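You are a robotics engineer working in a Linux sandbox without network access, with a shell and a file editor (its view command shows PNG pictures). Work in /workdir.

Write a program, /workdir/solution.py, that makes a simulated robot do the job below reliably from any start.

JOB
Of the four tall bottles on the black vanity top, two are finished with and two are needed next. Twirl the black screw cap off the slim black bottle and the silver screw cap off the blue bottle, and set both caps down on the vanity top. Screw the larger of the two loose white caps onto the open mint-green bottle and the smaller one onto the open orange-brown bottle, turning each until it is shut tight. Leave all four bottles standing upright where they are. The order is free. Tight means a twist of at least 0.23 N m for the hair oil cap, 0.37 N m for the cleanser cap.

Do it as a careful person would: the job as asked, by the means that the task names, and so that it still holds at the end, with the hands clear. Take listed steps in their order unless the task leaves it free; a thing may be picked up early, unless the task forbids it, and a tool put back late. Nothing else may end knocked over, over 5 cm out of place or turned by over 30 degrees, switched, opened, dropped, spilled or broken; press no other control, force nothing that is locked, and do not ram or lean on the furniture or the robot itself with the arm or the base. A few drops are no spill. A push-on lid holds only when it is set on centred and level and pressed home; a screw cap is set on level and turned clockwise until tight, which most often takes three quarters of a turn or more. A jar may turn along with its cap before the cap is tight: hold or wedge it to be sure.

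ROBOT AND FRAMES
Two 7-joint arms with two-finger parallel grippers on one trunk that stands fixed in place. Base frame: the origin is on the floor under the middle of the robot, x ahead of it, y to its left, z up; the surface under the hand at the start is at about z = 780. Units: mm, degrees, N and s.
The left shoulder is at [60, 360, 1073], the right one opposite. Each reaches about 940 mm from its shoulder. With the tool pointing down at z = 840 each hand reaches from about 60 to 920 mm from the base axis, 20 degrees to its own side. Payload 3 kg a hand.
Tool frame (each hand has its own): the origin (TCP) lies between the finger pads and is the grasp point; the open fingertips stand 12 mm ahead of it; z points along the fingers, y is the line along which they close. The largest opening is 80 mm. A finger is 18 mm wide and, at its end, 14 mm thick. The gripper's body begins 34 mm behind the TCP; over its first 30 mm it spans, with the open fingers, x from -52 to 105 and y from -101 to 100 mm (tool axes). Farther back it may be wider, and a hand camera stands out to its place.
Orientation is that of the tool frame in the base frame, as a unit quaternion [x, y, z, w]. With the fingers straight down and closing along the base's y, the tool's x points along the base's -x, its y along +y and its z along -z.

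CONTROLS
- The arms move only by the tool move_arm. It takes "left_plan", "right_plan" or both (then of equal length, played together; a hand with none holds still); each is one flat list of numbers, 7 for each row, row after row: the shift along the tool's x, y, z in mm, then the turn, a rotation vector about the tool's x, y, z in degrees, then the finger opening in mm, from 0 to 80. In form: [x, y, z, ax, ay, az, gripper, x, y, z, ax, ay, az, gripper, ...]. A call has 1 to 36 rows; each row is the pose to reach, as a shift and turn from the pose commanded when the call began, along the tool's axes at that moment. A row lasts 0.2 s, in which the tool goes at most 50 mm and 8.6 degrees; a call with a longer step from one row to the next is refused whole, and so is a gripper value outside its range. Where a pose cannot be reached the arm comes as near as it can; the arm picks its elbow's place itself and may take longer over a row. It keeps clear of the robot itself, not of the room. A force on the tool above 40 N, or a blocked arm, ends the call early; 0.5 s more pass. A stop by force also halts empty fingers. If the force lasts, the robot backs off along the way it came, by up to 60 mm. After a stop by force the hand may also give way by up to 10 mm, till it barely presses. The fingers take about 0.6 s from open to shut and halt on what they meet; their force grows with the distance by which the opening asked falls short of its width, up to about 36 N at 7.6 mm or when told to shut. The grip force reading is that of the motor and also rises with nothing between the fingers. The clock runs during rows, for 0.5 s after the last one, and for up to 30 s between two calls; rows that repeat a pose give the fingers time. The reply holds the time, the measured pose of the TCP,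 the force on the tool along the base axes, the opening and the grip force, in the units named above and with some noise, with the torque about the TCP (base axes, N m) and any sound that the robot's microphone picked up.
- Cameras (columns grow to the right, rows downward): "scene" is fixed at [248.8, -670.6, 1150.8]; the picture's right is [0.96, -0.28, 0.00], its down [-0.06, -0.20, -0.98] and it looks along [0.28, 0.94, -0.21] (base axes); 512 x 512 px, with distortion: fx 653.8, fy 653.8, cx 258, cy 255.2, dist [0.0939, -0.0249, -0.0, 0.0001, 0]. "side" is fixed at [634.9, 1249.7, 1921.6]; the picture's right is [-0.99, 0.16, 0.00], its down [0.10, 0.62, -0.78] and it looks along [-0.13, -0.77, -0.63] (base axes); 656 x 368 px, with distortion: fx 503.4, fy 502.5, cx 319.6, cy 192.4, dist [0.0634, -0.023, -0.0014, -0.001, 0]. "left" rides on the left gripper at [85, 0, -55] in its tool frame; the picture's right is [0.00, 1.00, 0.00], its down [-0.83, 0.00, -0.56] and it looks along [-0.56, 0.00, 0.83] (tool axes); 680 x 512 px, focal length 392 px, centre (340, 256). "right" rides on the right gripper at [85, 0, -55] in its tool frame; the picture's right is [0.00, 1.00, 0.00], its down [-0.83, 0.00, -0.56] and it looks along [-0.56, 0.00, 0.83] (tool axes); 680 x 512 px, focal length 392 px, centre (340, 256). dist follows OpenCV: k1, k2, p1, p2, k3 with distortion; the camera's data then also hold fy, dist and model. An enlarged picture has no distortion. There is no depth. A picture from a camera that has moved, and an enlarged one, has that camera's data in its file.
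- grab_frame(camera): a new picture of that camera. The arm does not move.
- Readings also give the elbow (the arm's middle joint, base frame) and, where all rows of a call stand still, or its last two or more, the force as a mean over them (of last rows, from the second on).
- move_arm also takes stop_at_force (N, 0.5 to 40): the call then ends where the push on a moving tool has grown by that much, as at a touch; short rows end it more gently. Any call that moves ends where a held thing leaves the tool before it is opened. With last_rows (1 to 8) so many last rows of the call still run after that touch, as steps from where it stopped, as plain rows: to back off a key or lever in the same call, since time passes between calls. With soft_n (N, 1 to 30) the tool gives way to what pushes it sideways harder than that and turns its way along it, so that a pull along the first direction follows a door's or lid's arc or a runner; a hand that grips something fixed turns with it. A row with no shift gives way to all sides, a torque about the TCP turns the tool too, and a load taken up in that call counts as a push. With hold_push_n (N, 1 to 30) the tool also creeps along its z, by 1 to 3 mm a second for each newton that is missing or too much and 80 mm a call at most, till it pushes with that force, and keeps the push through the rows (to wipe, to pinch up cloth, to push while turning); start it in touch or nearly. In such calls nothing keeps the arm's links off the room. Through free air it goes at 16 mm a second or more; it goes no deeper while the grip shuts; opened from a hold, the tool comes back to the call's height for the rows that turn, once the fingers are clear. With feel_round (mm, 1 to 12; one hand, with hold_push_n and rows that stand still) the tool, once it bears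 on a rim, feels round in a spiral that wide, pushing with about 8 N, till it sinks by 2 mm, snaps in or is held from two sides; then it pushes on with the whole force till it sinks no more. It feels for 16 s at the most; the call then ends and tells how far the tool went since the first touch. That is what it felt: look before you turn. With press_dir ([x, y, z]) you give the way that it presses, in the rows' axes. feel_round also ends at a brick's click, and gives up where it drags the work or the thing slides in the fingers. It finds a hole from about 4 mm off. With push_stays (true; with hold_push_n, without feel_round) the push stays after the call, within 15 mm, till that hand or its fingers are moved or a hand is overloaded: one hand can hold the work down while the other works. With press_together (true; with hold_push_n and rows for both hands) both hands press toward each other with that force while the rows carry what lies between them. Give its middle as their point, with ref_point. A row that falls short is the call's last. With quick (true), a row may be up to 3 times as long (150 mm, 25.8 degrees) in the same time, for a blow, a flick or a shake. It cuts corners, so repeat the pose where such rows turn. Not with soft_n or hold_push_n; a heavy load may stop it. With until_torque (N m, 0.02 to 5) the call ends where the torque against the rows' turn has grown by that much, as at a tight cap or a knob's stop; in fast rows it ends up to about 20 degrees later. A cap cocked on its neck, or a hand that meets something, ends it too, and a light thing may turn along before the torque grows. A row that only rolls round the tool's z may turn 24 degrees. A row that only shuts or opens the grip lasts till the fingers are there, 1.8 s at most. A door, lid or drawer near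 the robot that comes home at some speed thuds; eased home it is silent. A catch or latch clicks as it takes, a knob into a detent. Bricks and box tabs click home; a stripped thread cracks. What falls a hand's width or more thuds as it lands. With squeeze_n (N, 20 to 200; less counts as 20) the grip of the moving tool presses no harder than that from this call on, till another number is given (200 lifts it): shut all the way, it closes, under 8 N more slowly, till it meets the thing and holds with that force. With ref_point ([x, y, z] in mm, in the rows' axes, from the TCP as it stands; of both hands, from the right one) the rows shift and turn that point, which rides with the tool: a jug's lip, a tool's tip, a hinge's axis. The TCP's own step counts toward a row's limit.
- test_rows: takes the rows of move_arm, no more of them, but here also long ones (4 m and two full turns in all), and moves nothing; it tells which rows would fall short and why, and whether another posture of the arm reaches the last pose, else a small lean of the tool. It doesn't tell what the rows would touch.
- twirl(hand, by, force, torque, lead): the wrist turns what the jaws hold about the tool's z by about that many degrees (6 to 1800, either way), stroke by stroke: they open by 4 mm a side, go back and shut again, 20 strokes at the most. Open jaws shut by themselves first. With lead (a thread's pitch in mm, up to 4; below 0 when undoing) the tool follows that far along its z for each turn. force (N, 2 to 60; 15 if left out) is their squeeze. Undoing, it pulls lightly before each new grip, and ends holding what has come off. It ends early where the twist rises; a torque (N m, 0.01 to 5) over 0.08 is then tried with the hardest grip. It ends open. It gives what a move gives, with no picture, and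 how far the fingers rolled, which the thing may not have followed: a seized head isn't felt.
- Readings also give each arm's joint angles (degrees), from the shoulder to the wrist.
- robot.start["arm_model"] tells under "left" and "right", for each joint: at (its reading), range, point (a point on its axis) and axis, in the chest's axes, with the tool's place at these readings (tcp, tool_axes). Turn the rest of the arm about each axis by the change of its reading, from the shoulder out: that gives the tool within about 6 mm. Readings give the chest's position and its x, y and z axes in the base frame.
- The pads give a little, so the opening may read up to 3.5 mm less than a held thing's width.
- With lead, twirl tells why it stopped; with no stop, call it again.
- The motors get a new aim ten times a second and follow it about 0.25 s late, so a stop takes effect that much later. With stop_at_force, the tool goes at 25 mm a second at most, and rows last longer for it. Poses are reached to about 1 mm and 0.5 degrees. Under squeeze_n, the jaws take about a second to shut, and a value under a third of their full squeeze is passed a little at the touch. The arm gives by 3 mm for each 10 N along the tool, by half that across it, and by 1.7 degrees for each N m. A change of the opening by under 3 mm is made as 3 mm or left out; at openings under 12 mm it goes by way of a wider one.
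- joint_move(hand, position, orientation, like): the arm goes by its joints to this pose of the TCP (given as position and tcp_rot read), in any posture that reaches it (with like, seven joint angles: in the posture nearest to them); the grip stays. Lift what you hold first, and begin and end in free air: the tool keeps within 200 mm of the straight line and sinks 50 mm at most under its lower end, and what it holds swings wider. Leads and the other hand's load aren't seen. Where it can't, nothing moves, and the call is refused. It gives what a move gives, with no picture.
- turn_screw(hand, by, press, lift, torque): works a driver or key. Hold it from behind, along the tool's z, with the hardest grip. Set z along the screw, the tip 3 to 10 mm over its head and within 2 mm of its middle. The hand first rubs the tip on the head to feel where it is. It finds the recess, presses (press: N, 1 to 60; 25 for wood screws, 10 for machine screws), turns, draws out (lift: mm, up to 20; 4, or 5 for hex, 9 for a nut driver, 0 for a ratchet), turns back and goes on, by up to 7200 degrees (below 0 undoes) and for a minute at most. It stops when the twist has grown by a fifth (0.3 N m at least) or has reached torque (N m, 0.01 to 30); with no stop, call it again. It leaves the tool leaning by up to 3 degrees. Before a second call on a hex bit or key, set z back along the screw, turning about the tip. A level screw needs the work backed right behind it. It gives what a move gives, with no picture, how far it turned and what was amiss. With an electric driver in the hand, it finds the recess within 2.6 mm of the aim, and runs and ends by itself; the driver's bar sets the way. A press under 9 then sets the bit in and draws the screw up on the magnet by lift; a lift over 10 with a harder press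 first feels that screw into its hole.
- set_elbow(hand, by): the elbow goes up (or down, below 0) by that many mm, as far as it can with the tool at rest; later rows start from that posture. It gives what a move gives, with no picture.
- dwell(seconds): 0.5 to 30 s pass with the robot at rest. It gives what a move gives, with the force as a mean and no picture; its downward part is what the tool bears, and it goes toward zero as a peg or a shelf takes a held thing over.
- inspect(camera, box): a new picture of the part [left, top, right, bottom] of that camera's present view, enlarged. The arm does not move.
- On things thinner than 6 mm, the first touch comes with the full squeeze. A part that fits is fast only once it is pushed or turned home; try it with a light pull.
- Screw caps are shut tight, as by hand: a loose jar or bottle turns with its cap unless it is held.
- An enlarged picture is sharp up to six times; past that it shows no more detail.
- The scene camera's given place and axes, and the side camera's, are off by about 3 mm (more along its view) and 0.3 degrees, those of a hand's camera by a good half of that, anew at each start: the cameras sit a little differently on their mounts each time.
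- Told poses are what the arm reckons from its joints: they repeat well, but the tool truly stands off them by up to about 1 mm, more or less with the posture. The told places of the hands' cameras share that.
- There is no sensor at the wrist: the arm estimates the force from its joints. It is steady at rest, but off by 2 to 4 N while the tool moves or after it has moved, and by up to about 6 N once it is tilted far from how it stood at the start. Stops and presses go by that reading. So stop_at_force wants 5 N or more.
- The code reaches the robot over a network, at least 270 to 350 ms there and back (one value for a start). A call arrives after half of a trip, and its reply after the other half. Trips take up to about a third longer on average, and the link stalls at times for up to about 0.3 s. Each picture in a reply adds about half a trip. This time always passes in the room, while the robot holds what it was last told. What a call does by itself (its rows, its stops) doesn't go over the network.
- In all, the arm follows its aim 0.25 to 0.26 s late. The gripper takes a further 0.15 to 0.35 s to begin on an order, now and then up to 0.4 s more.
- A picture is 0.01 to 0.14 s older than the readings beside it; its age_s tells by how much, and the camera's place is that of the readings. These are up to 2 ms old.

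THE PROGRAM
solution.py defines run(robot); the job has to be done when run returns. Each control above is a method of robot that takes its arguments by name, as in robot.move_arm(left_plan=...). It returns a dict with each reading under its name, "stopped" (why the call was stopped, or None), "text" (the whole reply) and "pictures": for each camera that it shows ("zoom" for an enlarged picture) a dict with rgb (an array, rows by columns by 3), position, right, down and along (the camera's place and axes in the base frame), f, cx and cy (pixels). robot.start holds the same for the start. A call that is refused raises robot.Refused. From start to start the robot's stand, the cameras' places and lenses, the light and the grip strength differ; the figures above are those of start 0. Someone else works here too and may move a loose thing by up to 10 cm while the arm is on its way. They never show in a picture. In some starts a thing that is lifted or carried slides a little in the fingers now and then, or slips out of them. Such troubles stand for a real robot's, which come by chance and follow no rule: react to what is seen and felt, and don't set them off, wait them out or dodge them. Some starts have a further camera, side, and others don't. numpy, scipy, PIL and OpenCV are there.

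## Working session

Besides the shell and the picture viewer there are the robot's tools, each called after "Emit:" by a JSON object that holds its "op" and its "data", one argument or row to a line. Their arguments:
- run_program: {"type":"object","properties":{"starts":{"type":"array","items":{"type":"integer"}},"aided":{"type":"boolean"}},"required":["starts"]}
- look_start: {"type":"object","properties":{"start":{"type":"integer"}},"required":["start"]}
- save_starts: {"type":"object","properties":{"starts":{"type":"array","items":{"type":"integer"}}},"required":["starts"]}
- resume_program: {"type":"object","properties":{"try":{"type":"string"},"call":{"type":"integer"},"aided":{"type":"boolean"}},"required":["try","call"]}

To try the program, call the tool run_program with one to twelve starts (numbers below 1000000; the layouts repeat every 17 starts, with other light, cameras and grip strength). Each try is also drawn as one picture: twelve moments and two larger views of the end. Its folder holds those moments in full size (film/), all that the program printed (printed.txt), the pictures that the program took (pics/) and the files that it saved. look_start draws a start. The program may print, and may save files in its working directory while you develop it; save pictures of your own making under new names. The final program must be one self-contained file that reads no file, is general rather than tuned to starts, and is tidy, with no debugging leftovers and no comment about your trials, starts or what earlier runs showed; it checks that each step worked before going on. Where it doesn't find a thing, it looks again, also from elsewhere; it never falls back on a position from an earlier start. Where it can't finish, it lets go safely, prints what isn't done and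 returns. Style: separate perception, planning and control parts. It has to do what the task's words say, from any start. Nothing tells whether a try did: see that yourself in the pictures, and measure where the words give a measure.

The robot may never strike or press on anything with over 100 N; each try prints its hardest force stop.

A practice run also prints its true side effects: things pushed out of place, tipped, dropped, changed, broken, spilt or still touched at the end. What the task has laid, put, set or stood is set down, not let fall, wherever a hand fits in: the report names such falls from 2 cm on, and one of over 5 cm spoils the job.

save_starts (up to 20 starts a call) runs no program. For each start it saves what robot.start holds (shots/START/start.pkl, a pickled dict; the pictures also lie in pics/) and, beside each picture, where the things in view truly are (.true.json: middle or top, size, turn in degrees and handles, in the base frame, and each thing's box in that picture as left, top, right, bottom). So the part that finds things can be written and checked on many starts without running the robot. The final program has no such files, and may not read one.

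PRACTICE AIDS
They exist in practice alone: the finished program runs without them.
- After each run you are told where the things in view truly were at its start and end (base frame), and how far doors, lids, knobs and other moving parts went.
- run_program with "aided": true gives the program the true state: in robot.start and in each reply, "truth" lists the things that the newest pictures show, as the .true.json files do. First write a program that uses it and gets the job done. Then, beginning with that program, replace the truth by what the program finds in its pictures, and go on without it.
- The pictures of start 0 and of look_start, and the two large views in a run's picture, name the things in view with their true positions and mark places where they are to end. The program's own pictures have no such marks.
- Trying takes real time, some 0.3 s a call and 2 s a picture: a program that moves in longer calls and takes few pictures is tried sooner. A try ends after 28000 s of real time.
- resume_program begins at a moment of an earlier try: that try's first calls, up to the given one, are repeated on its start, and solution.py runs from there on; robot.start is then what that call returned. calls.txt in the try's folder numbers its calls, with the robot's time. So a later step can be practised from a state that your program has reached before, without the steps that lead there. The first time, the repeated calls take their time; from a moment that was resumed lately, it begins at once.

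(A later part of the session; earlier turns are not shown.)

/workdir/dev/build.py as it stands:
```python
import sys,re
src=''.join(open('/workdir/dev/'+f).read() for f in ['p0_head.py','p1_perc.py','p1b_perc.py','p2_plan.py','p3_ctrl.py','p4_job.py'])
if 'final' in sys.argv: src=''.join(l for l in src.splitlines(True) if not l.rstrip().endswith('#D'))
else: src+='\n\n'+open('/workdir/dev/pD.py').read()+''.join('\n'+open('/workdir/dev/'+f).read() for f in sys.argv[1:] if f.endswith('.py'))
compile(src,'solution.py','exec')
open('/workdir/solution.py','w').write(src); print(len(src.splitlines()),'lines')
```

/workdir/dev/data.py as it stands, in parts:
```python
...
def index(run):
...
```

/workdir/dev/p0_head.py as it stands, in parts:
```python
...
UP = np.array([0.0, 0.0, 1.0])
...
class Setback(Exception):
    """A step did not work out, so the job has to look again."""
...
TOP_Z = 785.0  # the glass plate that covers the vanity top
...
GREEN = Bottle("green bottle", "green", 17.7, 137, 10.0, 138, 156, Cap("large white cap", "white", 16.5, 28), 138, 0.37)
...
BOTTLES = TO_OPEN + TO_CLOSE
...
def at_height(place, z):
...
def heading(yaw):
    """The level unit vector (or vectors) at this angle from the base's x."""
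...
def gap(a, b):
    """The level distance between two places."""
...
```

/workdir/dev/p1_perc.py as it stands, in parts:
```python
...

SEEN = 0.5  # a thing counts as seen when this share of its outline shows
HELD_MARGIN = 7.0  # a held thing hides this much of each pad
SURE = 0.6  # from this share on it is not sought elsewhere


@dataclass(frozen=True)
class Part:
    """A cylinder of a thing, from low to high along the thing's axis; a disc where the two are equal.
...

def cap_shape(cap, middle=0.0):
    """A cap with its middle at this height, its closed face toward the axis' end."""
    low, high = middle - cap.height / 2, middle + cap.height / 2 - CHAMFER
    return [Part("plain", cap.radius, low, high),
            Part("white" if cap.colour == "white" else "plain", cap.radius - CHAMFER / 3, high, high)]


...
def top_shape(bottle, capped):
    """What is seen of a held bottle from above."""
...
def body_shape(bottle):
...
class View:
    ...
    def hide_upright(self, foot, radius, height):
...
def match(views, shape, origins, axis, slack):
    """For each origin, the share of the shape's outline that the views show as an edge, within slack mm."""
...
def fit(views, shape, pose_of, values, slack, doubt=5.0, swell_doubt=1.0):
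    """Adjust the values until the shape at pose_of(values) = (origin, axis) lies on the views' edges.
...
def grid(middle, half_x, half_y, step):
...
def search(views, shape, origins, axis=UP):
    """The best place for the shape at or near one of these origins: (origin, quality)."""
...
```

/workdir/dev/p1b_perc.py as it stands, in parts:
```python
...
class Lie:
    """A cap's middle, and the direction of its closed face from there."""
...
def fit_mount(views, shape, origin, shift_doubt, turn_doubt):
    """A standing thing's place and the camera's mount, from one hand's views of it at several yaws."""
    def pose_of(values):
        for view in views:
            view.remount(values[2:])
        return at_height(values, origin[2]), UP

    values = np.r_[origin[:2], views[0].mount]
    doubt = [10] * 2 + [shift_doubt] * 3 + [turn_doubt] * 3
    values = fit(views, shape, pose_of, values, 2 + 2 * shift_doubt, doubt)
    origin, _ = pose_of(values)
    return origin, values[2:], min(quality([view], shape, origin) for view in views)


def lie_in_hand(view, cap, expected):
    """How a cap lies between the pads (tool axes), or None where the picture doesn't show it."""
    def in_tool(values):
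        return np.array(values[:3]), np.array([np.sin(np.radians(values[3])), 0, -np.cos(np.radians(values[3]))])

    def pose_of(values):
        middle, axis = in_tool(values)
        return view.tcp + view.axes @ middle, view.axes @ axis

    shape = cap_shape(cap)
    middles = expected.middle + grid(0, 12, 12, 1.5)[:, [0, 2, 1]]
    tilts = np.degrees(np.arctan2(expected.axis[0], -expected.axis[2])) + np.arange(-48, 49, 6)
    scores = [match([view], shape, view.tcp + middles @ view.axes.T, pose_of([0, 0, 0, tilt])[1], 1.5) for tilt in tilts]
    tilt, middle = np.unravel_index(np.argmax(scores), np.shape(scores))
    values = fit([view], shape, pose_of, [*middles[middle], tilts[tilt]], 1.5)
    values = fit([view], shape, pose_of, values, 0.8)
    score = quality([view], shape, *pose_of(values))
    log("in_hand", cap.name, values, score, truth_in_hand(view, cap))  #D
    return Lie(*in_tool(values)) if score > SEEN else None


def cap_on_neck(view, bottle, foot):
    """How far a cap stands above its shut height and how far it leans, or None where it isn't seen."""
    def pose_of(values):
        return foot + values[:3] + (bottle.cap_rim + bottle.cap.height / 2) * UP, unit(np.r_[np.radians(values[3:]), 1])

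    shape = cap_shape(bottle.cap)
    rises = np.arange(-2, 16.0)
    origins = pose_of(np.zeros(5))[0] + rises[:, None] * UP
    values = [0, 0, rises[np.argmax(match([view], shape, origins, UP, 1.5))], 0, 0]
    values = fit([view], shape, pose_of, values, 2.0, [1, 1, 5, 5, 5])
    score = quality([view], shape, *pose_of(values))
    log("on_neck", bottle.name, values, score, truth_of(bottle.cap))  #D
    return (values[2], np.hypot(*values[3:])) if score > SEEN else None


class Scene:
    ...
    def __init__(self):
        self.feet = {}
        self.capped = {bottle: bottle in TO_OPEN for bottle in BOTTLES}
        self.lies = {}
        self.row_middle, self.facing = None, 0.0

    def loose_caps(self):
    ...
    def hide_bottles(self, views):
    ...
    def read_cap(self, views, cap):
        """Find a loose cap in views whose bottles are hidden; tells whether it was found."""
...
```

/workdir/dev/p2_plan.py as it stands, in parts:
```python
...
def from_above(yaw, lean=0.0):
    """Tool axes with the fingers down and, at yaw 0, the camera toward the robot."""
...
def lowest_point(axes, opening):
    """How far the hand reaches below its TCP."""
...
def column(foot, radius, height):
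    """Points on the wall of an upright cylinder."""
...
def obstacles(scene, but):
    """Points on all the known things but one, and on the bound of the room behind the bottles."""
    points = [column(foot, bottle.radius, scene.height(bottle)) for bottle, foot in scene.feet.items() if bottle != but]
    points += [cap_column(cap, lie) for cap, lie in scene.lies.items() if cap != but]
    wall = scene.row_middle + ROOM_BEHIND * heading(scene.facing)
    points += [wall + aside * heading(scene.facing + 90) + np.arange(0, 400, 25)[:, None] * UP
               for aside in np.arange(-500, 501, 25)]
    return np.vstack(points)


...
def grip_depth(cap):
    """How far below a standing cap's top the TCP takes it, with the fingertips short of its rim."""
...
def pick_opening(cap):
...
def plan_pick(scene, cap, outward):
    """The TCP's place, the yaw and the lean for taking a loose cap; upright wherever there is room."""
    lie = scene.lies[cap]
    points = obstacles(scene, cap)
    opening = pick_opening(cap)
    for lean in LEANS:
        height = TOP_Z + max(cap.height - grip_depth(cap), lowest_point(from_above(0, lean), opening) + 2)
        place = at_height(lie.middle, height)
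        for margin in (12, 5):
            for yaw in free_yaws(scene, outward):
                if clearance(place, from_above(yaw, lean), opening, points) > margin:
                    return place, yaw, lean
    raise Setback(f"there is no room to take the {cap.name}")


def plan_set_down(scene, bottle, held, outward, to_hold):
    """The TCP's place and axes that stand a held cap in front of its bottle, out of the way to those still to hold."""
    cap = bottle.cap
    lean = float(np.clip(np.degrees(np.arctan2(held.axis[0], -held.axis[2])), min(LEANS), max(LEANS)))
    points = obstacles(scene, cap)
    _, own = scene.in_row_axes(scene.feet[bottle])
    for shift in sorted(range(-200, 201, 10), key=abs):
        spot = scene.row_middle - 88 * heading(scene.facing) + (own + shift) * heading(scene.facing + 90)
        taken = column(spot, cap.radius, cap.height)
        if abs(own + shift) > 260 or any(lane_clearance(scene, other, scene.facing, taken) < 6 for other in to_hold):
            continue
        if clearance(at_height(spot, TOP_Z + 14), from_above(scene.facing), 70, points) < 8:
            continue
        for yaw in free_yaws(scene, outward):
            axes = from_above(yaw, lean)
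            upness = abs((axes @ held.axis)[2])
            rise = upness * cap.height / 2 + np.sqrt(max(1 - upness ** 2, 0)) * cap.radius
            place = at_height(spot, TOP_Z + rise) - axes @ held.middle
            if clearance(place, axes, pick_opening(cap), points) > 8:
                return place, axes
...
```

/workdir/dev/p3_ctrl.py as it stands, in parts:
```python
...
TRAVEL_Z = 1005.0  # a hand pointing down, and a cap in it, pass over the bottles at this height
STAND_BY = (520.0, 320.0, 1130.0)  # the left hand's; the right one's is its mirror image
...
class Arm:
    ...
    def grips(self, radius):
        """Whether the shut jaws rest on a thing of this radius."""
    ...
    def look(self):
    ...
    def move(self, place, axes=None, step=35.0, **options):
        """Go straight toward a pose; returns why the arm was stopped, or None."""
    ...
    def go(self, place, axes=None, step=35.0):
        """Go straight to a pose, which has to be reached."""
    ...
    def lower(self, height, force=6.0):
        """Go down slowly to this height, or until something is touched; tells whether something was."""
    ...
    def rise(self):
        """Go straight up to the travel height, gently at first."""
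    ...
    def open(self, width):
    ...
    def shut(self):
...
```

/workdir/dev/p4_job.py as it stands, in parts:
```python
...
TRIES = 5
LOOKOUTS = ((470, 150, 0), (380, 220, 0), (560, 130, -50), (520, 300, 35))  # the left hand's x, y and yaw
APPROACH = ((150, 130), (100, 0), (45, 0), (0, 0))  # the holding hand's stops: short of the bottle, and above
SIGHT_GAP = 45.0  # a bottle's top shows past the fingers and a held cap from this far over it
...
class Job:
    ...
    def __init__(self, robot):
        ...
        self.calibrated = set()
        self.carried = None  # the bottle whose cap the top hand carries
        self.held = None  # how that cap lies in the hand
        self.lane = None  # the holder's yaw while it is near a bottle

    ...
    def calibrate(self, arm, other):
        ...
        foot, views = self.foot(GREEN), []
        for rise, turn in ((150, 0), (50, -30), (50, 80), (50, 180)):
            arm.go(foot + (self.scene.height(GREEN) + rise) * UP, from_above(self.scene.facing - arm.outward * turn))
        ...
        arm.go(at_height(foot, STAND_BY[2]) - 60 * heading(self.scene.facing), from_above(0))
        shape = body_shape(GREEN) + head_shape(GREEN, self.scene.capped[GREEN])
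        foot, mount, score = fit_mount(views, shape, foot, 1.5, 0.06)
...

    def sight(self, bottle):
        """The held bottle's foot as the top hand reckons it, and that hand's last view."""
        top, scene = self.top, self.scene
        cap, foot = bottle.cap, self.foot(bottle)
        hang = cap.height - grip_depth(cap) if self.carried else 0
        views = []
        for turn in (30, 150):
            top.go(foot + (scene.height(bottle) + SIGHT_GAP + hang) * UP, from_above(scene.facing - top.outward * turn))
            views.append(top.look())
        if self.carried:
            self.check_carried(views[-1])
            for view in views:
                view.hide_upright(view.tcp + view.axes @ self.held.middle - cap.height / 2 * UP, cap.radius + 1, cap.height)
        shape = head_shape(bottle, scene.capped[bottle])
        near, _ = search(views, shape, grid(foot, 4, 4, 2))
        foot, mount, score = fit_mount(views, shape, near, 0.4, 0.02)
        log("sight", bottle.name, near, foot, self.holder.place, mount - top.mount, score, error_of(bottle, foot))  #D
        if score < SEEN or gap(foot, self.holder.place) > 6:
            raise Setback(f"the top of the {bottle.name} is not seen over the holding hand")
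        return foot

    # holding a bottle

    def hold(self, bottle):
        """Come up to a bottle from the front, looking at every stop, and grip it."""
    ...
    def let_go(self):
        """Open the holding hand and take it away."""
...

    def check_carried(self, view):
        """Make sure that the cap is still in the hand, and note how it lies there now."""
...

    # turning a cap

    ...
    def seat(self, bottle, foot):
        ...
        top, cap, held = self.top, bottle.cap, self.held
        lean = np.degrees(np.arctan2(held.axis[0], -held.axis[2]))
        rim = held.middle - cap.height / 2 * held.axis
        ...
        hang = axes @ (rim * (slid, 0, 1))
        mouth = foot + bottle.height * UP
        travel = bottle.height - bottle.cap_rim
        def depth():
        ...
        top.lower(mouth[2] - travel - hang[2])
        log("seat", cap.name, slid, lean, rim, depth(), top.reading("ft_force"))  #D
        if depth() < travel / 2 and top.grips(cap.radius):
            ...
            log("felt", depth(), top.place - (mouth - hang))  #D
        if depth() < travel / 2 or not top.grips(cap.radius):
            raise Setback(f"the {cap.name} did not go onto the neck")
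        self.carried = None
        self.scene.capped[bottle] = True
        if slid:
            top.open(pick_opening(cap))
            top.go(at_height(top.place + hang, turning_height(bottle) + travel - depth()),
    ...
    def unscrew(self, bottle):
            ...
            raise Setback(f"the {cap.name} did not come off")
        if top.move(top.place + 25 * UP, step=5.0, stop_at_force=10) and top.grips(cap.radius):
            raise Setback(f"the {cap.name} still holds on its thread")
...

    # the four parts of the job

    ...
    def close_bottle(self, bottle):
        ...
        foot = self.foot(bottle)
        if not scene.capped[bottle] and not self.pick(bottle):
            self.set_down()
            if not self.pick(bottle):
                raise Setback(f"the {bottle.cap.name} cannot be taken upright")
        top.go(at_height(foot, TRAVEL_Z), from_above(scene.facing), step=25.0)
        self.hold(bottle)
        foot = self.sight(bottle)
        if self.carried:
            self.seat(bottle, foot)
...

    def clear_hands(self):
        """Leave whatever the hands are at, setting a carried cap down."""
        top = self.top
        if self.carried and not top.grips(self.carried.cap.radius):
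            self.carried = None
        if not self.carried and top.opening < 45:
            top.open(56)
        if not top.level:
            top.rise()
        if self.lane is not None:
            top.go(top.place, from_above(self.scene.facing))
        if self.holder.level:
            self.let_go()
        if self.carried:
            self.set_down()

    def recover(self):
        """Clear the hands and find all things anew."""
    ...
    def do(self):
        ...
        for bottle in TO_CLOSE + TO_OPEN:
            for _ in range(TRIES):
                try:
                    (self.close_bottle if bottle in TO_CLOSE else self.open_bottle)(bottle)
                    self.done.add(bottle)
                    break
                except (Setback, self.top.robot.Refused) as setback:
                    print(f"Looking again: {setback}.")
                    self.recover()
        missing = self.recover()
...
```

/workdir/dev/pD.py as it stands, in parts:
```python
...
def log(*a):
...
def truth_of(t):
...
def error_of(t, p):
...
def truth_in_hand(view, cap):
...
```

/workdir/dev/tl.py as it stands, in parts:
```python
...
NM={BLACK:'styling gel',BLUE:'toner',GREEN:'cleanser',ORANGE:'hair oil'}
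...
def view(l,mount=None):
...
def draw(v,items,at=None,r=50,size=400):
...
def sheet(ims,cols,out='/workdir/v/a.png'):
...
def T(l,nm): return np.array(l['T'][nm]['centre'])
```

```bash
cd /workdir/dev && cat > t7.py <<'E'
from tl import *
L=index('007_start5'); ims=[]
S=[l for l in L if l['tag']=='sight']
print([(l['n'],l['cam']) for l in S])
for a,b in zip(S[::2],S[1::2]):
    vs=[view(a),view(b)]
    bt=min(BOTTLES,key=lambda x: gap(T(b,NM[x]+' bottle'),vs[0].tcp)); c=at_height(T(b,NM[bt]+' bottle'),TOP_Z)
    capped=gap(T(b,NM[bt]+' cap'),c)<3 and T(b,NM[bt]+' cap')[2]<950
    if a['pose'][a['cam']][2]<40:
        for v in vs: v.hide_upright(v.tcp-(bt.cap.height-grip_depth(bt.cap))*UP,bt.cap.radius+1,bt.cap.height)
    sh=top_shape(bt,capped)
    near,q=search(vs,sh,grid(c+[1,1,0],4,4,2))
    foot,m,s=fit_mount(vs,sh,near,.4,.02)
    print(a['n'],bt.name,capped,(near-c)[:2],round(q,2),(foot-c)[:2],round(s,2),m-a['mount'])
    ims+=[draw(v,[(sh,foot,UP)],foot+bt.height*UP,40,260) for v in vs]
sheet(ims[:12],6)
E
python3 t7.py
```

```text
[(55, 'right'), (57, 'right'), (107, 'right'), (109, 'right'), (199, 'right'), (201, 'right'), (306, 'left'), (308, 'left'), (337, 'left'), (339, 'left'), (441, 'left'), (443, 'left'), (477, 'left'), (479, 'left'), (512, 'left'), (514, 'left')]
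55 green bottle False [-0.35  0.14] 0.51 [-0.39  0.08] 0.43 [ 0.16 -0.02  0.06  0.    0.    0.  ]
107 green bottle False [-0.27 -0.43] 0.51 [-0.37 -0.48] 0.43 [ 0.14  0.08  0.05 -0.    0.   -0.  ]
199 orange bottle False [-0.7   0.18] 0.64 [-0.59  0.03] 0.59 [ 0.21 -0.19  0.05  0.    0.    0.  ]
306 black bottle True [ 0.02 -0.31] 0.8 [ 0.12 -0.27] 0.79 [ 0.16  0.08  0.    0.    0.   -0.  ]
337 black bottle True [ 0.86 -0.47] 0.79 [ 0.46 -0.29] 0.79 [ 0.5  -0.14  0.25  0.    0.    0.  ]
441 blue bottle True [ 1.22 -0.14] 0.8 [1.19 0.07] 0.79 [ 0.35  0.06  0.15  0.    0.   -0.  ]
477 blue bottle True [1.12 0.15] 0.83 [1.13 0.22] 0.82 [ 0.26 -0.02  0.08  0.    0.    0.  ]
512 blue bottle True [ 0.98 -0.57] 0.8 [ 0.98 -0.48] 0.79 [ 0.26 -0.05  0.07  0.    0.    0.  ]
```

View /workdir/v/a.png

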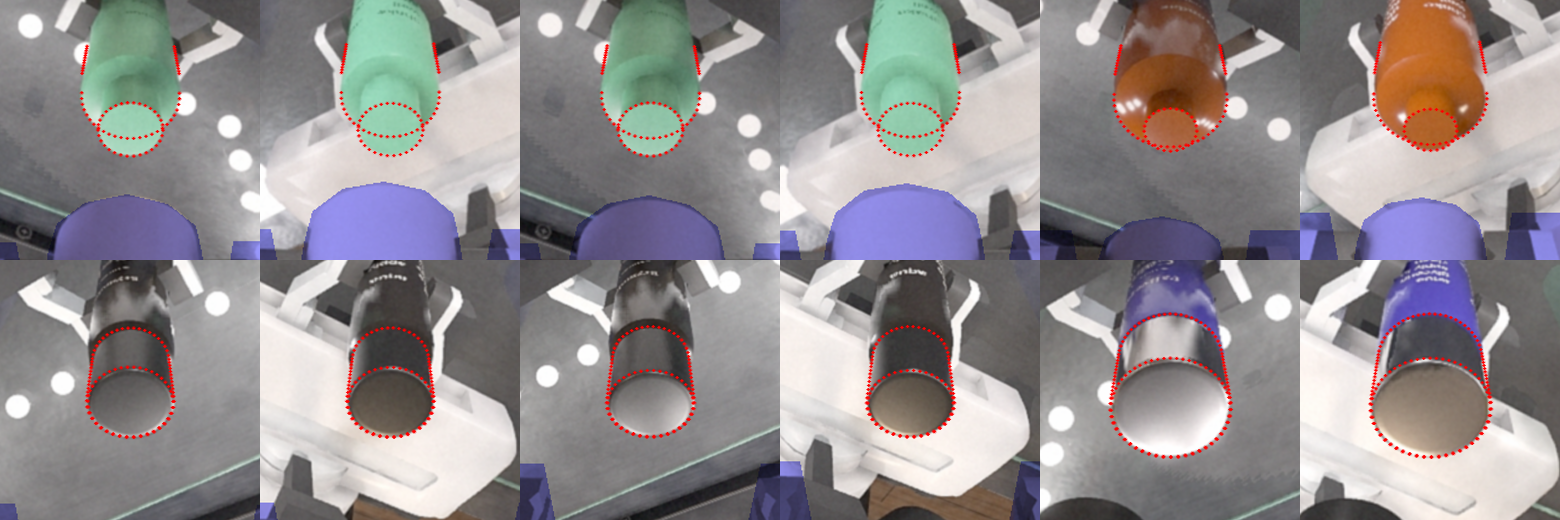

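```bash
cd /workdir/dev && python3 - <<'E'
import re
def sub(f,a,b,cnt=1):
    s=open(f).read(); assert s.count(a)>=1,(f,a); open(f,'w').write(s.replace(a,b) if cnt==0 else s.replace(a,b,cnt))
def between(f,a,b,new):
    s=open(f).read(); i=s.index(a); j=s.index(b,i); open(f,'w').write(s[:i]+new+s[j:])
sub('p1_perc.py','''SEEN = 0.5  # a thing counts as seen when this share of its outline shows
HELD_MARGIN = 7.0  # a held thing hides this much of each pad
SURE = 0.6  # from this share on it is not sought elsewhere
''','''SEEN = 0.5  # a thing counts as seen when this share of its outline shows
SURE = 0.6  # from this share on it is not sought elsewhere
GLIMPSED = 0.3  # enough for a thing that a hand is known to hold
HELD_MARGIN = 7.0  # a held thing hides this much of each pad
''')
sub('p1_perc.py','''def cap_shape(cap, middle=0.0):''','''def cap_shape(cap, middle=0.0, by_colour=True):''')
sub('p1_perc.py','''Part("white" if cap.colour == "white" else "plain",''','''Part("white" if by_colour and cap.colour == "white" else "plain",''')
sub('p1b_perc.py','''    values = fit(views, shape, pose_of, values, 2 + 2 * shift_doubt, doubt)''','''    values = fit(views, shape, pose_of, values, 2 + 2 * shift_doubt, doubt, swell_doubt=2.0)''')
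between('p1b_perc.py','def lie_in_hand','def cap_on_neck','''def tilted(tilt):
    """The way that a held cap's closed face points (tool axes) when it is turned about the pads' line."""
    return np.array([np.sin(np.radians(tilt)), 0, -np.cos(np.radians(tilt))])


def cap_in_hand(view, cap, expected):
    """A held cap's middle (tool axes) and tilt as four values, or None where the picture doesn't show it."""
    def pose_of(values):
        return view.tcp + view.axes @ values[:3], view.axes @ tilted(values[3])

    shape = cap_shape(cap, by_colour=False)
    found = []
    for half, turns in ((3.75, [0]), (10, range(-18, 19, 6))):
        shifts = np.vstack([grid(0, half, half, 1.25)[:, [0, 2, 1]] + (0, aside, 0) for aside in (-1.2, 0, 1.2)])
        origins = pose_of(expected)[0] + shifts @ view.axes.T
        scores = [match([view], shape, origins, view.axes @ tilted(expected[3] + turn), 1.0) for turn in turns]
        turn, shift = np.unravel_index(np.argmax(scores), np.shape(scores))
        values = expected + np.append(shifts[shift], turns[turn])
        for slack in (1.5, 0.8):
            values = fit([view], shape, pose_of, values, slack, swell_doubt=0.01)
        origin, axis = pose_of(values)
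        found.append((match([view], shape, origin[None], axis, 1.0)[0], values))
    (near_score, near), (wide_score, wide) = found
    log("in_hand", cap.name, near, near_score, wide, wide_score, truth_in_hand(view, cap))  #D
    score, values = (wide_score, wide) if wide_score > near_score + 0.08 else (near_score, near)
    return values if score > SEEN else None


class Grip:
    """How a carried cap lies between the pads: as it was taken, and as it has been seen to slide since."""

    def __init__(self, bottle, middle, tilt):
        self.bottle, self.cap = bottle, bottle.cap
        self.taken = np.append(middle, tilt)
        self.slide = np.zeros(4)
        self.first_seen = None

    @property
    def middle(self):
        return (self.taken + self.slide)[:3]

    @property
    def tilt(self):
        return (self.taken + self.slide)[3]

    @property
    def axis(self):
        return tilted(self.tilt)

    def read(self, view):
        """Compare the cap with how it first looked; a change too small to trust counts as none."""
        seen = cap_in_hand(view, self.cap, self.taken if self.first_seen is None else self.first_seen + self.slide)
        if seen is None:
            return
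        if self.first_seen is None:
            self.first_seen = seen
        change = (seen - self.first_seen) * (1, 0, 1, 1)
        self.slide = change if (np.abs(change) > (1.5, 1, 2.0, 4.0)).any() else np.zeros(4)
        log("slide", change, self.slide)  #D


''')
sub('p1b_perc.py','''        self.lies = {}
''','''        self.lies = {}
        self.bumps = []  # places where a cap met something unseen on its way down
''')
sub('p2_plan.py','''    wall = scene''','''    points += [column(place, 20, 30) for place in scene.bumps]
    wall = scene''')
between('p2_plan.py','def plan_set_down','    points = obstacles(scene, cap)\n    _, own','''def plan_set_down(scene, held, outward, to_hold):
    """The TCP's place and axes that stand a held cap in front of its bottle, out of the way to those still to hold."""
    bottle, cap, lean = held.bottle, held.cap, held.taken[3]
''')
f='p4_job.py'
sub(f,'''        self.carried = None  # the bottle whose cap the top hand carries
        self.held = None  # how that cap lies in the hand
''','''        self.held = None  # the top hand's grip on the cap that it carries
''')
between(f,'        for rise, turn in ((150, 0)','        shape = body_shape(GREEN)','''        for rise, turn, aside in CIRCUIT:
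            axes = from_above(self.scene.facing - arm.outward * turn)
            arm.go(foot + (self.scene.height(GREEN) + rise) * UP + aside * axes[:, 1], axes)
            views.append(arm.look())
        arm.go(at_height(foot, STAND_BY[2]) - 60 * heading(self.scene.facing), from_above(0))
''')
sub(f,'''APPROACH = (''','''CIRCUIT = ((150, 0, 0), (40, 0, 55), (40, 0, -55), (40, 90, 0), (40, 180, 0))  # rise, turn and step aside
APPROACH = (''')
between(f,'    def sight','    # holding a bottle','''    def sight(self, bottle):
        """The held bottle's foot as the top hand reckons it."""
        top, scene, held = self.top, self.scene, self.held
        cap, foot = bottle.cap, self.foot(bottle)
        hang = cap.height - grip_depth(cap) if held else 0
        views = []
        for turn in (30, 150):
            top.go(foot + (scene.height(bottle) + SIGHT_GAP + hang) * UP, from_above(scene.facing - top.outward * turn))
            views.append(top.look())
        if held:
            self.check_grip()
            held.read(views[-1])
            for view in views:
                view.hide_upright(view.tcp + view.axes @ held.middle - cap.height / 2 * UP, cap.radius + 1, cap.height)
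        shape = top_shape(bottle, scene.capped[bottle])
        near, _ = search(views, shape, grid(foot, 2, 2, 2))
        foot, mount, score = fit_mount(views, shape, near, 0.4, 0.02)
        log("sight", bottle.name, foot - self.holder.place, mount - top.mount, score, error_of(bottle, foot))  #D
        if score < GLIMPSED or gap(foot, self.holder.place) > 6:
            raise Setback(f"the top of the {bottle.name} is not seen over the holding hand")
        return foot

''')
between(f,'    def check_carried','    # turning a cap','''    def check_grip(self):
        cap = self.held.cap
        if not self.top.grips(cap.radius):
            self.held = None
            raise Setback(f"the {cap.name} is no longer in the grip")

    def reach_for(self, cap):
        """Come down round a loose cap, looking at every stop; tells whether it stayed in its place."""
        top, scene = self.top, self.scene
        place, yaw, lean = plan_pick(scene, cap, top.outward)
        top.rise()
        for height in (TRAVEL_Z + 15, TOP_Z + 140, place[2] + 45, place[2]):
            before = scene.lies[cap].middle
            if height > place[2]:
                top.go(at_height(before, height), from_above(yaw, lean))
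            elif top.move(at_height(before, height), step=5.0, stop_at_force=8):
                raise Setback(f"the fingers met something on the way to the {cap.name}")
            view = top.look()
            scene.hide_bottles([view])
            if not scene.read_cap([view], cap):
                raise Setback(f"the {cap.name} is no longer where it was")
            if gap(before, scene.lies[cap].middle) > 6:
                return False
        return True

    def pick(self, bottle):
        """Take a loose cap and lift it."""
        top, scene, cap = self.top, self.scene, bottle.cap
        if cap not in scene.lies:
            raise Setback(f"the {cap.name} is not seen")
        top.width = pick_opening(cap)
        if not any(self.reach_for(cap) for _ in range(3)):
            raise Setback(f"the {cap.name} does not stay in one place")
        top.shut()
        if not top.grips(cap.radius):
            top.open(pick_opening(cap))
            raise Setback(f"the {cap.name} is not in the grip")
        middle = (at_height(top.place, scene.lies.pop(cap).middle[2]) - top.place) @ top.axes
        upright = UP @ top.axes
        self.held = Grip(bottle, middle, np.degrees(np.arctan2(upright[0], -upright[2])))
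        self.held.read(top.look())
        top.rise()
        self.check_grip()

    def set_down(self):
        """Stand the carried cap on the vanity top, and see that it stands there."""
        top, scene, held = self.top, self.scene, self.held
        cap = held.cap
        to_hold = [other for other in scene.feet if other not in self.done and other != held.bottle]
        top.rise()
        place, axes = plan_set_down(scene, held, top.outward, to_hold)
        top.go(at_height(place, top.place[2]), axes, step=25.0)
        top.go(place + 40 * UP, step=25.0)
        self.check_grip()
        touched = top.lower(TOP_Z + lowest_point(axes, 80) - 2)
        log("set_down", cap.name, touched, top.place, place, truth_of(cap))  #D
        self.check_grip()
        if top.place[2] > place[2] + 12:
            scene.bumps.append(top.place)
            raise Setback(f"the {cap.name} met something above the vanity top")
        scene.lies[cap] = Lie(at_height(top.place + top.axes @ held.middle, TOP_Z + cap.height / 2), UP)
        top.open(pick_opening(cap))
        self.held = None
        top.rise()
        view = top.look()
        scene.hide_bottles([view])
        if not scene.read_cap([view], cap):
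            raise Setback(f"the {cap.name} is not seen where it was set down")

''')
between(f,'        lean = np.degrees(np.arctan2(held.axis[0]','        mouth = foot','''        rim = (held.middle - cap.height / 2 * held.axis) * (1, 0, 1)
        if abs(held.tilt) > 12 or abs(rim[0]) > 6:
            raise Setback(f"the {cap.name} has slid in the fingers")
        axes = from_above(self.scene.facing - top.outward * 150, held.tilt)
        hang = axes @ rim
''')
sub(f,'''log("seat", cap.name, slid, lean, rim''','''log("seat", cap.name, held.slide, rim''')
sub(f,'''        if depth() < travel / 2 or not top.grips(cap.radius):
            raise Setback(f"the {cap.name} did not go onto the neck")
        self.carried = None
''','''        self.check_grip()
        if depth() < travel / 2:
            raise Setback(f"the {cap.name} did not go onto the neck")
        self.held = None
''')
sub(f,'''        if slid:
''','''        if held.slide.any():
''')
between(f,'        if top.move(top.place + 25 * UP, step=5.0, stop_at_force=10)','    # the four parts','''        held = Grip(bottle, np.array([0, 0, cap.height / 2 - grip_depth(cap)]), 0.0)
        if top.move(top.place + 25 * UP, step=5.0, stop_at_force=10) and top.grips(cap.radius):
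            raise Setback(f"the {cap.name} still holds on its thread")
        self.held = held
        self.scene.capped[bottle] = False
        top.rise()
        self.check_grip()
        held.read(top.look())  #D

''')
sub(f,'''        if not scene.capped[bottle] and not self.pick(bottle):
            self.set_down()
            if not self.pick(bottle):
                raise Setback(f"the {bottle.cap.name} cannot be taken upright")
''','''        if not scene.capped[bottle]:
            self.pick(bottle)
            if abs(self.held.tilt) > 5:
                self.set_down()
                self.pick(bottle)
''')
sub(f,'''        if self.carried:
            self.seat''','''        if self.held:
            self.seat''')
between(f,'    def clear_hands','    def recover','''    def clear_hands(self):
        """Leave whatever the hands are at, setting a carried cap down."""
        top = self.top
        if self.held and not top.grips(self.held.cap.radius):
            self.held = None
        if not self.held and top.opening < 45:
            top.open(56)
        if not top.level:
            top.rise()
        if self.lane is not None:
            top.go(top.place, from_above(self.scene.facing))
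        if self.holder.level:
            self.let_go()
        if self.held:
            self.set_down()

''')
sub(f,'''            for _ in range(TRIES):
                try:''','''            for _ in range(TRIES):
                if self.held:
                    return [f"the {self.held.cap.name} could not be set down, so the job was broken off"]
                try:''')
sub(f,'''                    print(f"Looking again: {setback}.")''','''                    print(f"Looking again: {setback}.")
                    log("SETBACK", setback)  #D''')
sub(f,'''        top.go(at_height(foot, TRAVEL_Z), from_above(scene.facing), step=25.0)
        self.hold(bottle)''','''        top.go(at_height(foot, TRAVEL_Z), from_above(scene.facing), step=25.0)
        if self.held:
            self.check_grip()
        self.hold(bottle)''')
E
grep -n "carried" p*.py; python3 build.py
```

```text
p1b_perc.py:67:    """How a carried cap lies between the pads: as it was taken, and as it has been seen to slide since."""
p4_job.py:185:        """Stand the carried cap on the vanity top, and see that it stands there."""
p4_job.py:221:        """Lower the carried cap, level, onto the neck until it rests on the thread."""
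p4_job.py:343:        """Leave whatever the hands are at, setting a carried cap down."""
1243 lines
```

Emit:
{"op": "run_program", "data": {
  "starts": [5],
  "aided": true
}}

```text
start 5: the program ran to its end; ended at 1466 s after 676 calls; force stops 0; side effects: cleanser tipped; cleanser on the floor; cleanser/cap on the floor; cleanser was pushed out of place; picture: runs/009_start5/film.png
truly, at the start (base frame, mm): styling gel bottle middle [622.0, 193.0, 861.0], turned -88.0 degrees; toner bottle middle [625.0, 63.0, 851.0], turned -88.0 degrees; cleanser bottle middle [629.0, -67.0, 863.0], turned -88.0 degrees; hair oil bottle middle [633.0, -197.0, 856.0], turned -88.0 degrees; styling gel cap middle [622.0, 193.0, 932.0], turned -88.0 degrees; toner cap middle [625.0, 63.0, 914.0], turned -88.0 degrees; powder brush middle [859.0, 372.0, 1232.0], turned -88.0 degrees; buffing brush middle [834.0, 403.0, 1224.0], turned -88.0 degrees; lily hair clip middle [850.0, -543.0, 1042.0], turned -131.0 degrees; potted succulent middle [833.0, -375.0, 880.0], turned -88.0 degrees; brush holder middle [870.0, 407.0, 1183.0], turned -88.0 degrees; liner brush middle [833.0, 440.0, 1223.0], turned -88.0 degrees; claw clip jaw middle [887.0, -499.0, 1020.0], turned to -0.0 degrees (shut 0.0, open 38.0); blush brush middle [883.0, 393.0, 1228.0], turned -88.0 degrees; claw clip middle [889.0, -487.0, 997.0], turned -131.0 degrees; trinket box lid middle [871.0, 393.0, 1029.0], turned to -0.0 degrees (shut 0.0, open 95.0)
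truly, at the end (base frame, mm): styling gel bottle middle [621.0, 193.0, 861.0], turned -88.0 degrees; toner bottle middle [625.0, 63.0, 851.0], turned -88.0 degrees; cleanser bottle middle [343.0, -274.0, 18.0], turned -104.0 degrees; hair oil bottle middle [631.0, -197.0, 856.0], turned -100.0 degrees; hair oil cap middle [631.0, -197.0, 924.0], turned 140.0 degrees; buffing brush middle [834.0, 403.0, 1224.0], turned -88.0 degrees; liner brush middle [833.0, 440.0, 1223.0], turned -88.0 degrees; toner cap middle [625.0, 63.0, 914.0], turned -88.0 degrees; styling gel cap middle [537.0, 189.0, 797.0], turned -119.0 degrees; brow pencil cap middle [861.0, 434.0, 1063.0], turned -88.0 degrees; brush holder middle [870.0, 407.0, 1183.0], turned -88.0 degrees; powder brush middle [859.0, 372.0, 1232.0], turned -88.0 degrees; trinket box lid middle [871.0, 393.0, 1029.0], turned to -0.0 degrees (shut 0.0, open 95.0); dahlia hair clip middle [480.0, -499.0, 796.0], turned -131.0 degrees; lip gloss cap middle [879.0, 443.0, 1069.0], turned -88.0 degrees; trinket box middle [871.0, 393.0, 996.0], turned -88.0 degrees
truly, parts that move: claw clip jaw turns from 0 (shut) to 38 (open) degrees: -0 at the start, -0 to -0 on the way, -0 at the end; trinket box lid turns from 0 (shut) to 95 (open) degrees: -0 at the start, -0 to -0 on the way, -0 at the end; mirror dimmer key slides from 0 (shut) to 2 (open) mm: -0 at the start, -0 to -0 on the way, -0 at the end; mirror power key slides from 0 (shut) to 2 (open) mm: -0 at the start, -0 to -0 on the way, -0 at the end; mirror colour key slides from 0 (shut) to 2 (open) mm: -0 at the start, -0 to -0 on the way, -0 at the end; wide vanity drawer slides from 0 (shut) to 281 (open) mm: 24 at the start, 24 to 24 on the way, 24 at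 the end; contour palette lid turns from 0 (shut) to 130 (open) degrees: -0 at the start, -0 to -0 on the way, -0 at the end; end vanity drawer slides from 0 (shut) to 281 (open) mm: 0 at the start, 0 to 0 on the way, 0 at the end
Looking again: the large white cap did not come tight.
While clearing the hands: the right arm did not reach its pose.
While clearing the hands: the right arm did not reach its pose.
While clearing the hands: the left arm did not reach its pose.
MOVED 76 cleanser bottle [629.0, -67.0, 863.0] [630.0, -78.0, 924.0] 0
Looking again: the green bottle is no longer where it was.
MOVED 85 cleanser bottle [630.0, -78.0, 924.0] [470.0, -161.0, 1049.0] 0
MOVED 89 cleanser bottle [470.0, -161.0, 1049.0] [380.0, -231.0, 1049.0] 0
MOVED 93 cleanser bottle [380.0, -231.0, 1049.0] [569.0, -137.0, 1049.0] 0
MOVED 97 cleanser bottle [569.0, -137.0, 1049.0] [514.0, -310.0, 1049.0] 0
Looking again: the green bottle is not seen standing in its row.
MOVED 106 cleanser bottle [514.0, -310.0, 1049.0] [343.0, -274.0, 18.0] 90
Looking again: the green bottle is not seen standing in its row.
Looking again: the green bottle is not seen standing in its row.
Looking again: the small white cap does not bear the twist asked for.
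Looking again: the small white cap does not bear the twist asked for.
Looking again: the small white cap does not bear the twist asked for.
Looking again: the small white cap does not bear the twist asked for.
Looking again: the small white cap does not bear the twist asked for.
Looking again: the blue bottle is not seen standing in its row.
Looking again: the blue bottle is not seen standing in its row.
Looking again: the blue bottle is not seen standing in its row.
Looking again: the blue bottle is not seen standing in its row.
Looking again: the blue bottle is not seen standing in its row.
Not done: the blue bottle is not seen standing on the vanity top; the green bottle is not seen standing on the vanity top; the blue bottle is not uncapped; the green bottle is not shut tight; the orange bottle is not shut tight.
```

```bash
cd /workdir/runs/009_start5 && grep -n "calibrate \|in_hand\|slide\|sight g\|seat \|felt\|proof\|on_neck" log.txt | grep -v "^[0-9]*:#" | head -30 | cut -c1-220; echo; awk '/^# 5[5-9] |^# 6[0-9] |^# 7[0-6] /,0' log.txt | head -40 | cut -c1-330
```

```text
30:   calibrate left [ 0.67 -0.18 -0.35  0.02  0.18  0.03] 0.68 [0.72 0.29]
44:   calibrate right [ 2.92  1.08 -2.05 -0.09  0.14  0.01] 0.74 [-0.33  0.29]
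65:   in_hand large white cap [ 0.5  -0.14  4.33  1.29] 0.75 [ 0.5  -0.14  4.33  1.29] 0.75 (array([-0.2 , -0.14,  5.5 ]), 1)
66:   slide [0. 0. 0. 0.] [0. 0. 0. 0.]
93:   in_hand large white cap [ 0.01 -0.26  4.09 -0.29] 0.7 [ 0.01 -0.26  4.09 -0.29] 0.7 (array([ 0.24, -0.19,  5.3 ]), 1)
94:   slide [-0.49 -0.   -0.25 -1.58] [0. 0. 0. 0.]
95:   sight green bottle [ -0.62  -0.4  -75.3 ] [-0.08  0.26 -0.07 -0.   -0.   -0.  ] 0.46 [-0.52  0.2 ]
98:   seat large white cap [0. 0. 0. 0.] [ 0.  -0.  19.5] 15.4 [-0.5 -2.5  4.3]
437:   in_hand small white cap [ 2.22  0.35  3.6  -1.18] 0.78 [ 2.22  0.35  3.6  -1.18] 0.78 (array([0.17, 0.49, 5.5 ]), 0)
438:   slide [0. 0. 0. 0.] [0. 0. 0. 0.]
465:   in_hand small white cap [ 0.98  0.17  4.32 -0.27] 0.7 [ 0.98  0.17  4.32 -0.27] 0.7 (array([ 0.63, -0.08,  5.2 ]), 1)
466:   slide [-1.24 -0.    0.72  0.92] [0. 0. 0. 0.]
470:   seat small white cap [0. 0. 0. 0.] [-0.05 -0.   13.5 ] 8.2 [ 1.3 -1.9  2.2]
478:   proof orange bottle [0.1  0.09]
484:   proof orange bottle [0.1  0.08]
490:   proof orange bottle [0.09 0.09]
496:   proof orange bottle [0.09 0.05]
602:   proof orange bottle [0.08 0.07]
608:   proof orange bottle [0.29 0.19]
614:   proof orange bottle [0.06 0.05]
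620:   proof orange bottle [0. 0.]
726:   proof orange bottle [0.05 0.06]
732:   proof orange bottle [0.01 0.06]
738:   proof orange bottle [0.1  0.11]
744:   proof orange bottle [0.17 0.09]
850:   proof orange bottle [0.14 0.12]
856:   proof orange bottle [0.13 0.16]
862:   proof orange bottle [0.12 0.12]
868:   proof orange bottle [0.12 0.14]
974:   proof orange bottle [0.03 0.04]

# 55 ['hold', 'close_bottle'] move_arm left {}  [629.1 -66.4 860.4] o 79.9 0.0 F [-1.  1. -0.] Tz -0.4 q [ 108. -139.   83.  -31.] t 97.9
# 56 ['shut', 'hold'] move_arm left {'squeeze_n': 200}  [629.1 -66.4 860.3] o 32.9 23.4 F [-1.  1. -0.] Tz -0.4 q [ 108. -139.   83.  -31.] t 100.1
# 57 ['sight', 'close_bottle'] move_arm right {}  [ 629.3  -66.3 1006.2] o 32.6 22.8 F [ 1. -0. -2.] Tz 0.0 q [102. -10.  59.   2.] t 101.9
# 58 ['sight', 'close_bottle'] look right
# 59 ['sight', 'close_bottle'] move_arm right {}  [ 628.7  -66.  1005.3] o 32.6 22.8 F [ 1. -2. -1.] Tz -0.05 q [ 102.  -20.   61. -111.] t 106.7
# 60 ['sight', 'close_bottle'] look right
   in_hand large white cap [ 0.01 -0.26  4.09 -0.29] 0.7 [ 0.01 -0.26  4.09 -0.29] 0.7 (array([ 0.24, -0.19,  5.3 ]), 1)
   slide [-0.49 -0.   -0.25 -1.58] [0. 0. 0. 0.]
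   sight green bottle [ -0.62  -0.4  -75.3 ] [-0.08  0.26 -0.07 -0.   -0.   -0.  ] 0.46 [-0.52  0.2 ]
# 61 ['seat', 'close_bottle'] move_arm right {}  [628.9 -66.9 965.3] o 32.6 22.9 F [ 1. -0.  0.] Tz 0.03 q [ 104.  -22.   56. -110.] t 109.3
# 62 ['lower', 'seat'] move_arm right {'stop_at_force': 6.0}  [628.9 -66.  945.1] o 32.6 22.8 F [-0. -2.  4.] Tz 0.01 q [ 104.  -24.   54. -109.] t 111.8
   seat large white cap [0. 0. 0. 0.] [ 0.  -0.  19.5] 15.4 [-0.5 -2.5  4.3]
# 63 ['twirl', 'tighten'] twirl right {'by': 720, 'force': 20, 'lead': 3.0, 'torque': 0.49} the arm has no room for the strokes [627.8 -65.8 943.4] o 32.9 18.6 F [ 1. -2. -2.] Tz 0.01 q [106.  -0.  50. 107.] t 156.6
   fingers rolled: 383.0 | strokes: 6 | stopped: the arm has no room for the strokes
   SETBACK the large white cap did not come tight
# 64 ['open', 'clear_hands'] move_arm right {}  [627.6 -66.  942. ] o 55.1 0.1 F [ 4. -1. -4.] Tz -0.02 q [106.  -1.  50. 107.] t 158.0
# 65 ['rise', 'clear_hands'] move_arm right {}  [627.5 -68.5 958. ] o 53.6 0.1 F [ 10.  -0. -32.] Tz -0.01 q [106.  -1.  52. 108.] t 159.6
# 66 ['rise', 'clear_hands'] move_arm right {}  [626.8 -67.4 987.3] o 54.4 0.1 F [  8.  -1. -32.] Tz -0.01 q [105.  -1.  55. 108.] t 161.2
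# 67 ['rise', 'clear_hands'] move_arm right {}  [ 626.8  -67.3 1005.6] o 54.8 0.1 F [  7.  -1. -32.] Tz -0.08 q [104.  -1.  57. 108.] t 162.2
# 68 ['clear_hands', 'recover'] move_arm right {}  [ 624.5  -64.2 1008.8] o 54.8 0.0 F [  0.   6. -26.] Tz -0.02 q [102.  -2.  59.  28.] t 165.2
# 69 ['clear_hands', 'recover'] move_arm right {}  [ 624.6  -64.4 1008.8] o 54.8 0.1 F [  1.   5. -26.] Tz 0.0 q [103.  -3.  59.  28.] t 166.2
# 70 ['open', 'let_go'] move_arm left {}  [635.1 -73.6 884.4] o 79.9 0.1 F [-0.  1. -0.] Tz -0.48 q [ 108. -139.   82.  -32.] t 169.6
# 71 ['let_go', 'clear_hands'] move_arm left {}  [530.  -67.9 862.6] o 79.9 0.0 F [ 0.  1. -1.] Tz -0.37 q [ 121. -132.   92.  -27.] t 171.6
# 72 ['stand_by', 'take_roles'] move_arm left {}  [ 518.   321.1 1128.7] o 79.9 0.1 F [-0.  1. -1.] Tz -0.3 q [154. -99.  71. -44.] t 175.4
# 73 ['close_bottle', 'do'] move_arm right {}  [ 629.2  -66.9 1004.8] o 55.9 0.1 F [ 0. -1. -1.] Tz 0.03 q [102.  -4.  58.  28.] t 176.4
# 74 ['hold', 'close_bottle'] move_arm left {}  [ 504.6  124.5 1060. ] o 79.9 0.1 F [-1.  2. -1.] Tz -0.55 q [ 147. -104.   78.  -34.] t 178.5
# 75 ['hold', 'close_bottle'] move_arm left {}  [478.  -70.  989.7] o 79.9 0.1 F [-0.  2.  0.] Tz -0.4 q [ 132. -120.   87.  -34.] t 180.7
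   MOVED cleanser bottle [629.0, -67.0, 863.0] [630.0, -78.0, 924.0] 0
# 76 ['hold', 'close_bottle'] look left
   locate 4 [643.99 -77.08 785.  ] 0.47
   locate 132 [646.17 -77.54 785.  ] 0.48
   hold green bottle 0 None
   SETBACK the green bottle is no longer where it was
# 77 ['clear_hands', 'recover'] move_arm right {}  [ 629.2  -67.  1004.6] o 55.9 0.1 F [-1. -0.  0.] Tz 0.01 q [102.  -4.  58.  28.] t 182.4
# 78 ['open', 'let_go'] move_arm left {}  [478.2 -69.5 989.9] o 79.9 0.0 F [-0.  2.  0.] Tz -0.37 q [ 132. -120.   87.  -34.] t 183.4
# 79 ['let_go', 'clear_hands'] move_arm left {}  [ 503.3  124.5 1059.5] o 79.9 0.0 F [-2.  1. -0.] Tz -0.34 q [ 147. -104.   77.  -34.] t 186.2
# 80 ['stand_by', 'let_go'] move_arm left {}  [ 519.5  319.9 1130.2] o 79.9 0.1 F [-0.  2. -1.] Tz -0.43 q [153. -99.  71. -44.] t 188.2
# 81 ['stand_by', 'survey'] move_arm left {}  [ 519.5  319.8 1130.3] o 79.9 0.1 F [ 0.  2. -2.] Tz -0.11 q [132. -55.  82.  -4.] t 192.0
# 82 ['stand_by', 'survey'] move_arm left {}  [ 520.   320.2 1129.9] o 79.9 0.1 F [ 1.  1. -1.] Tz 0.07 q [128.   0.  69.   5.] t 195.0
# 83 ['survey', 'recover'] move_arm right {}  [ 469.3 -150.  1129.2] o 55.9 0.0 F [ 2. -1. -2.] Tz 0.1 q [129.   3.  68.  25.] t 197.2
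```

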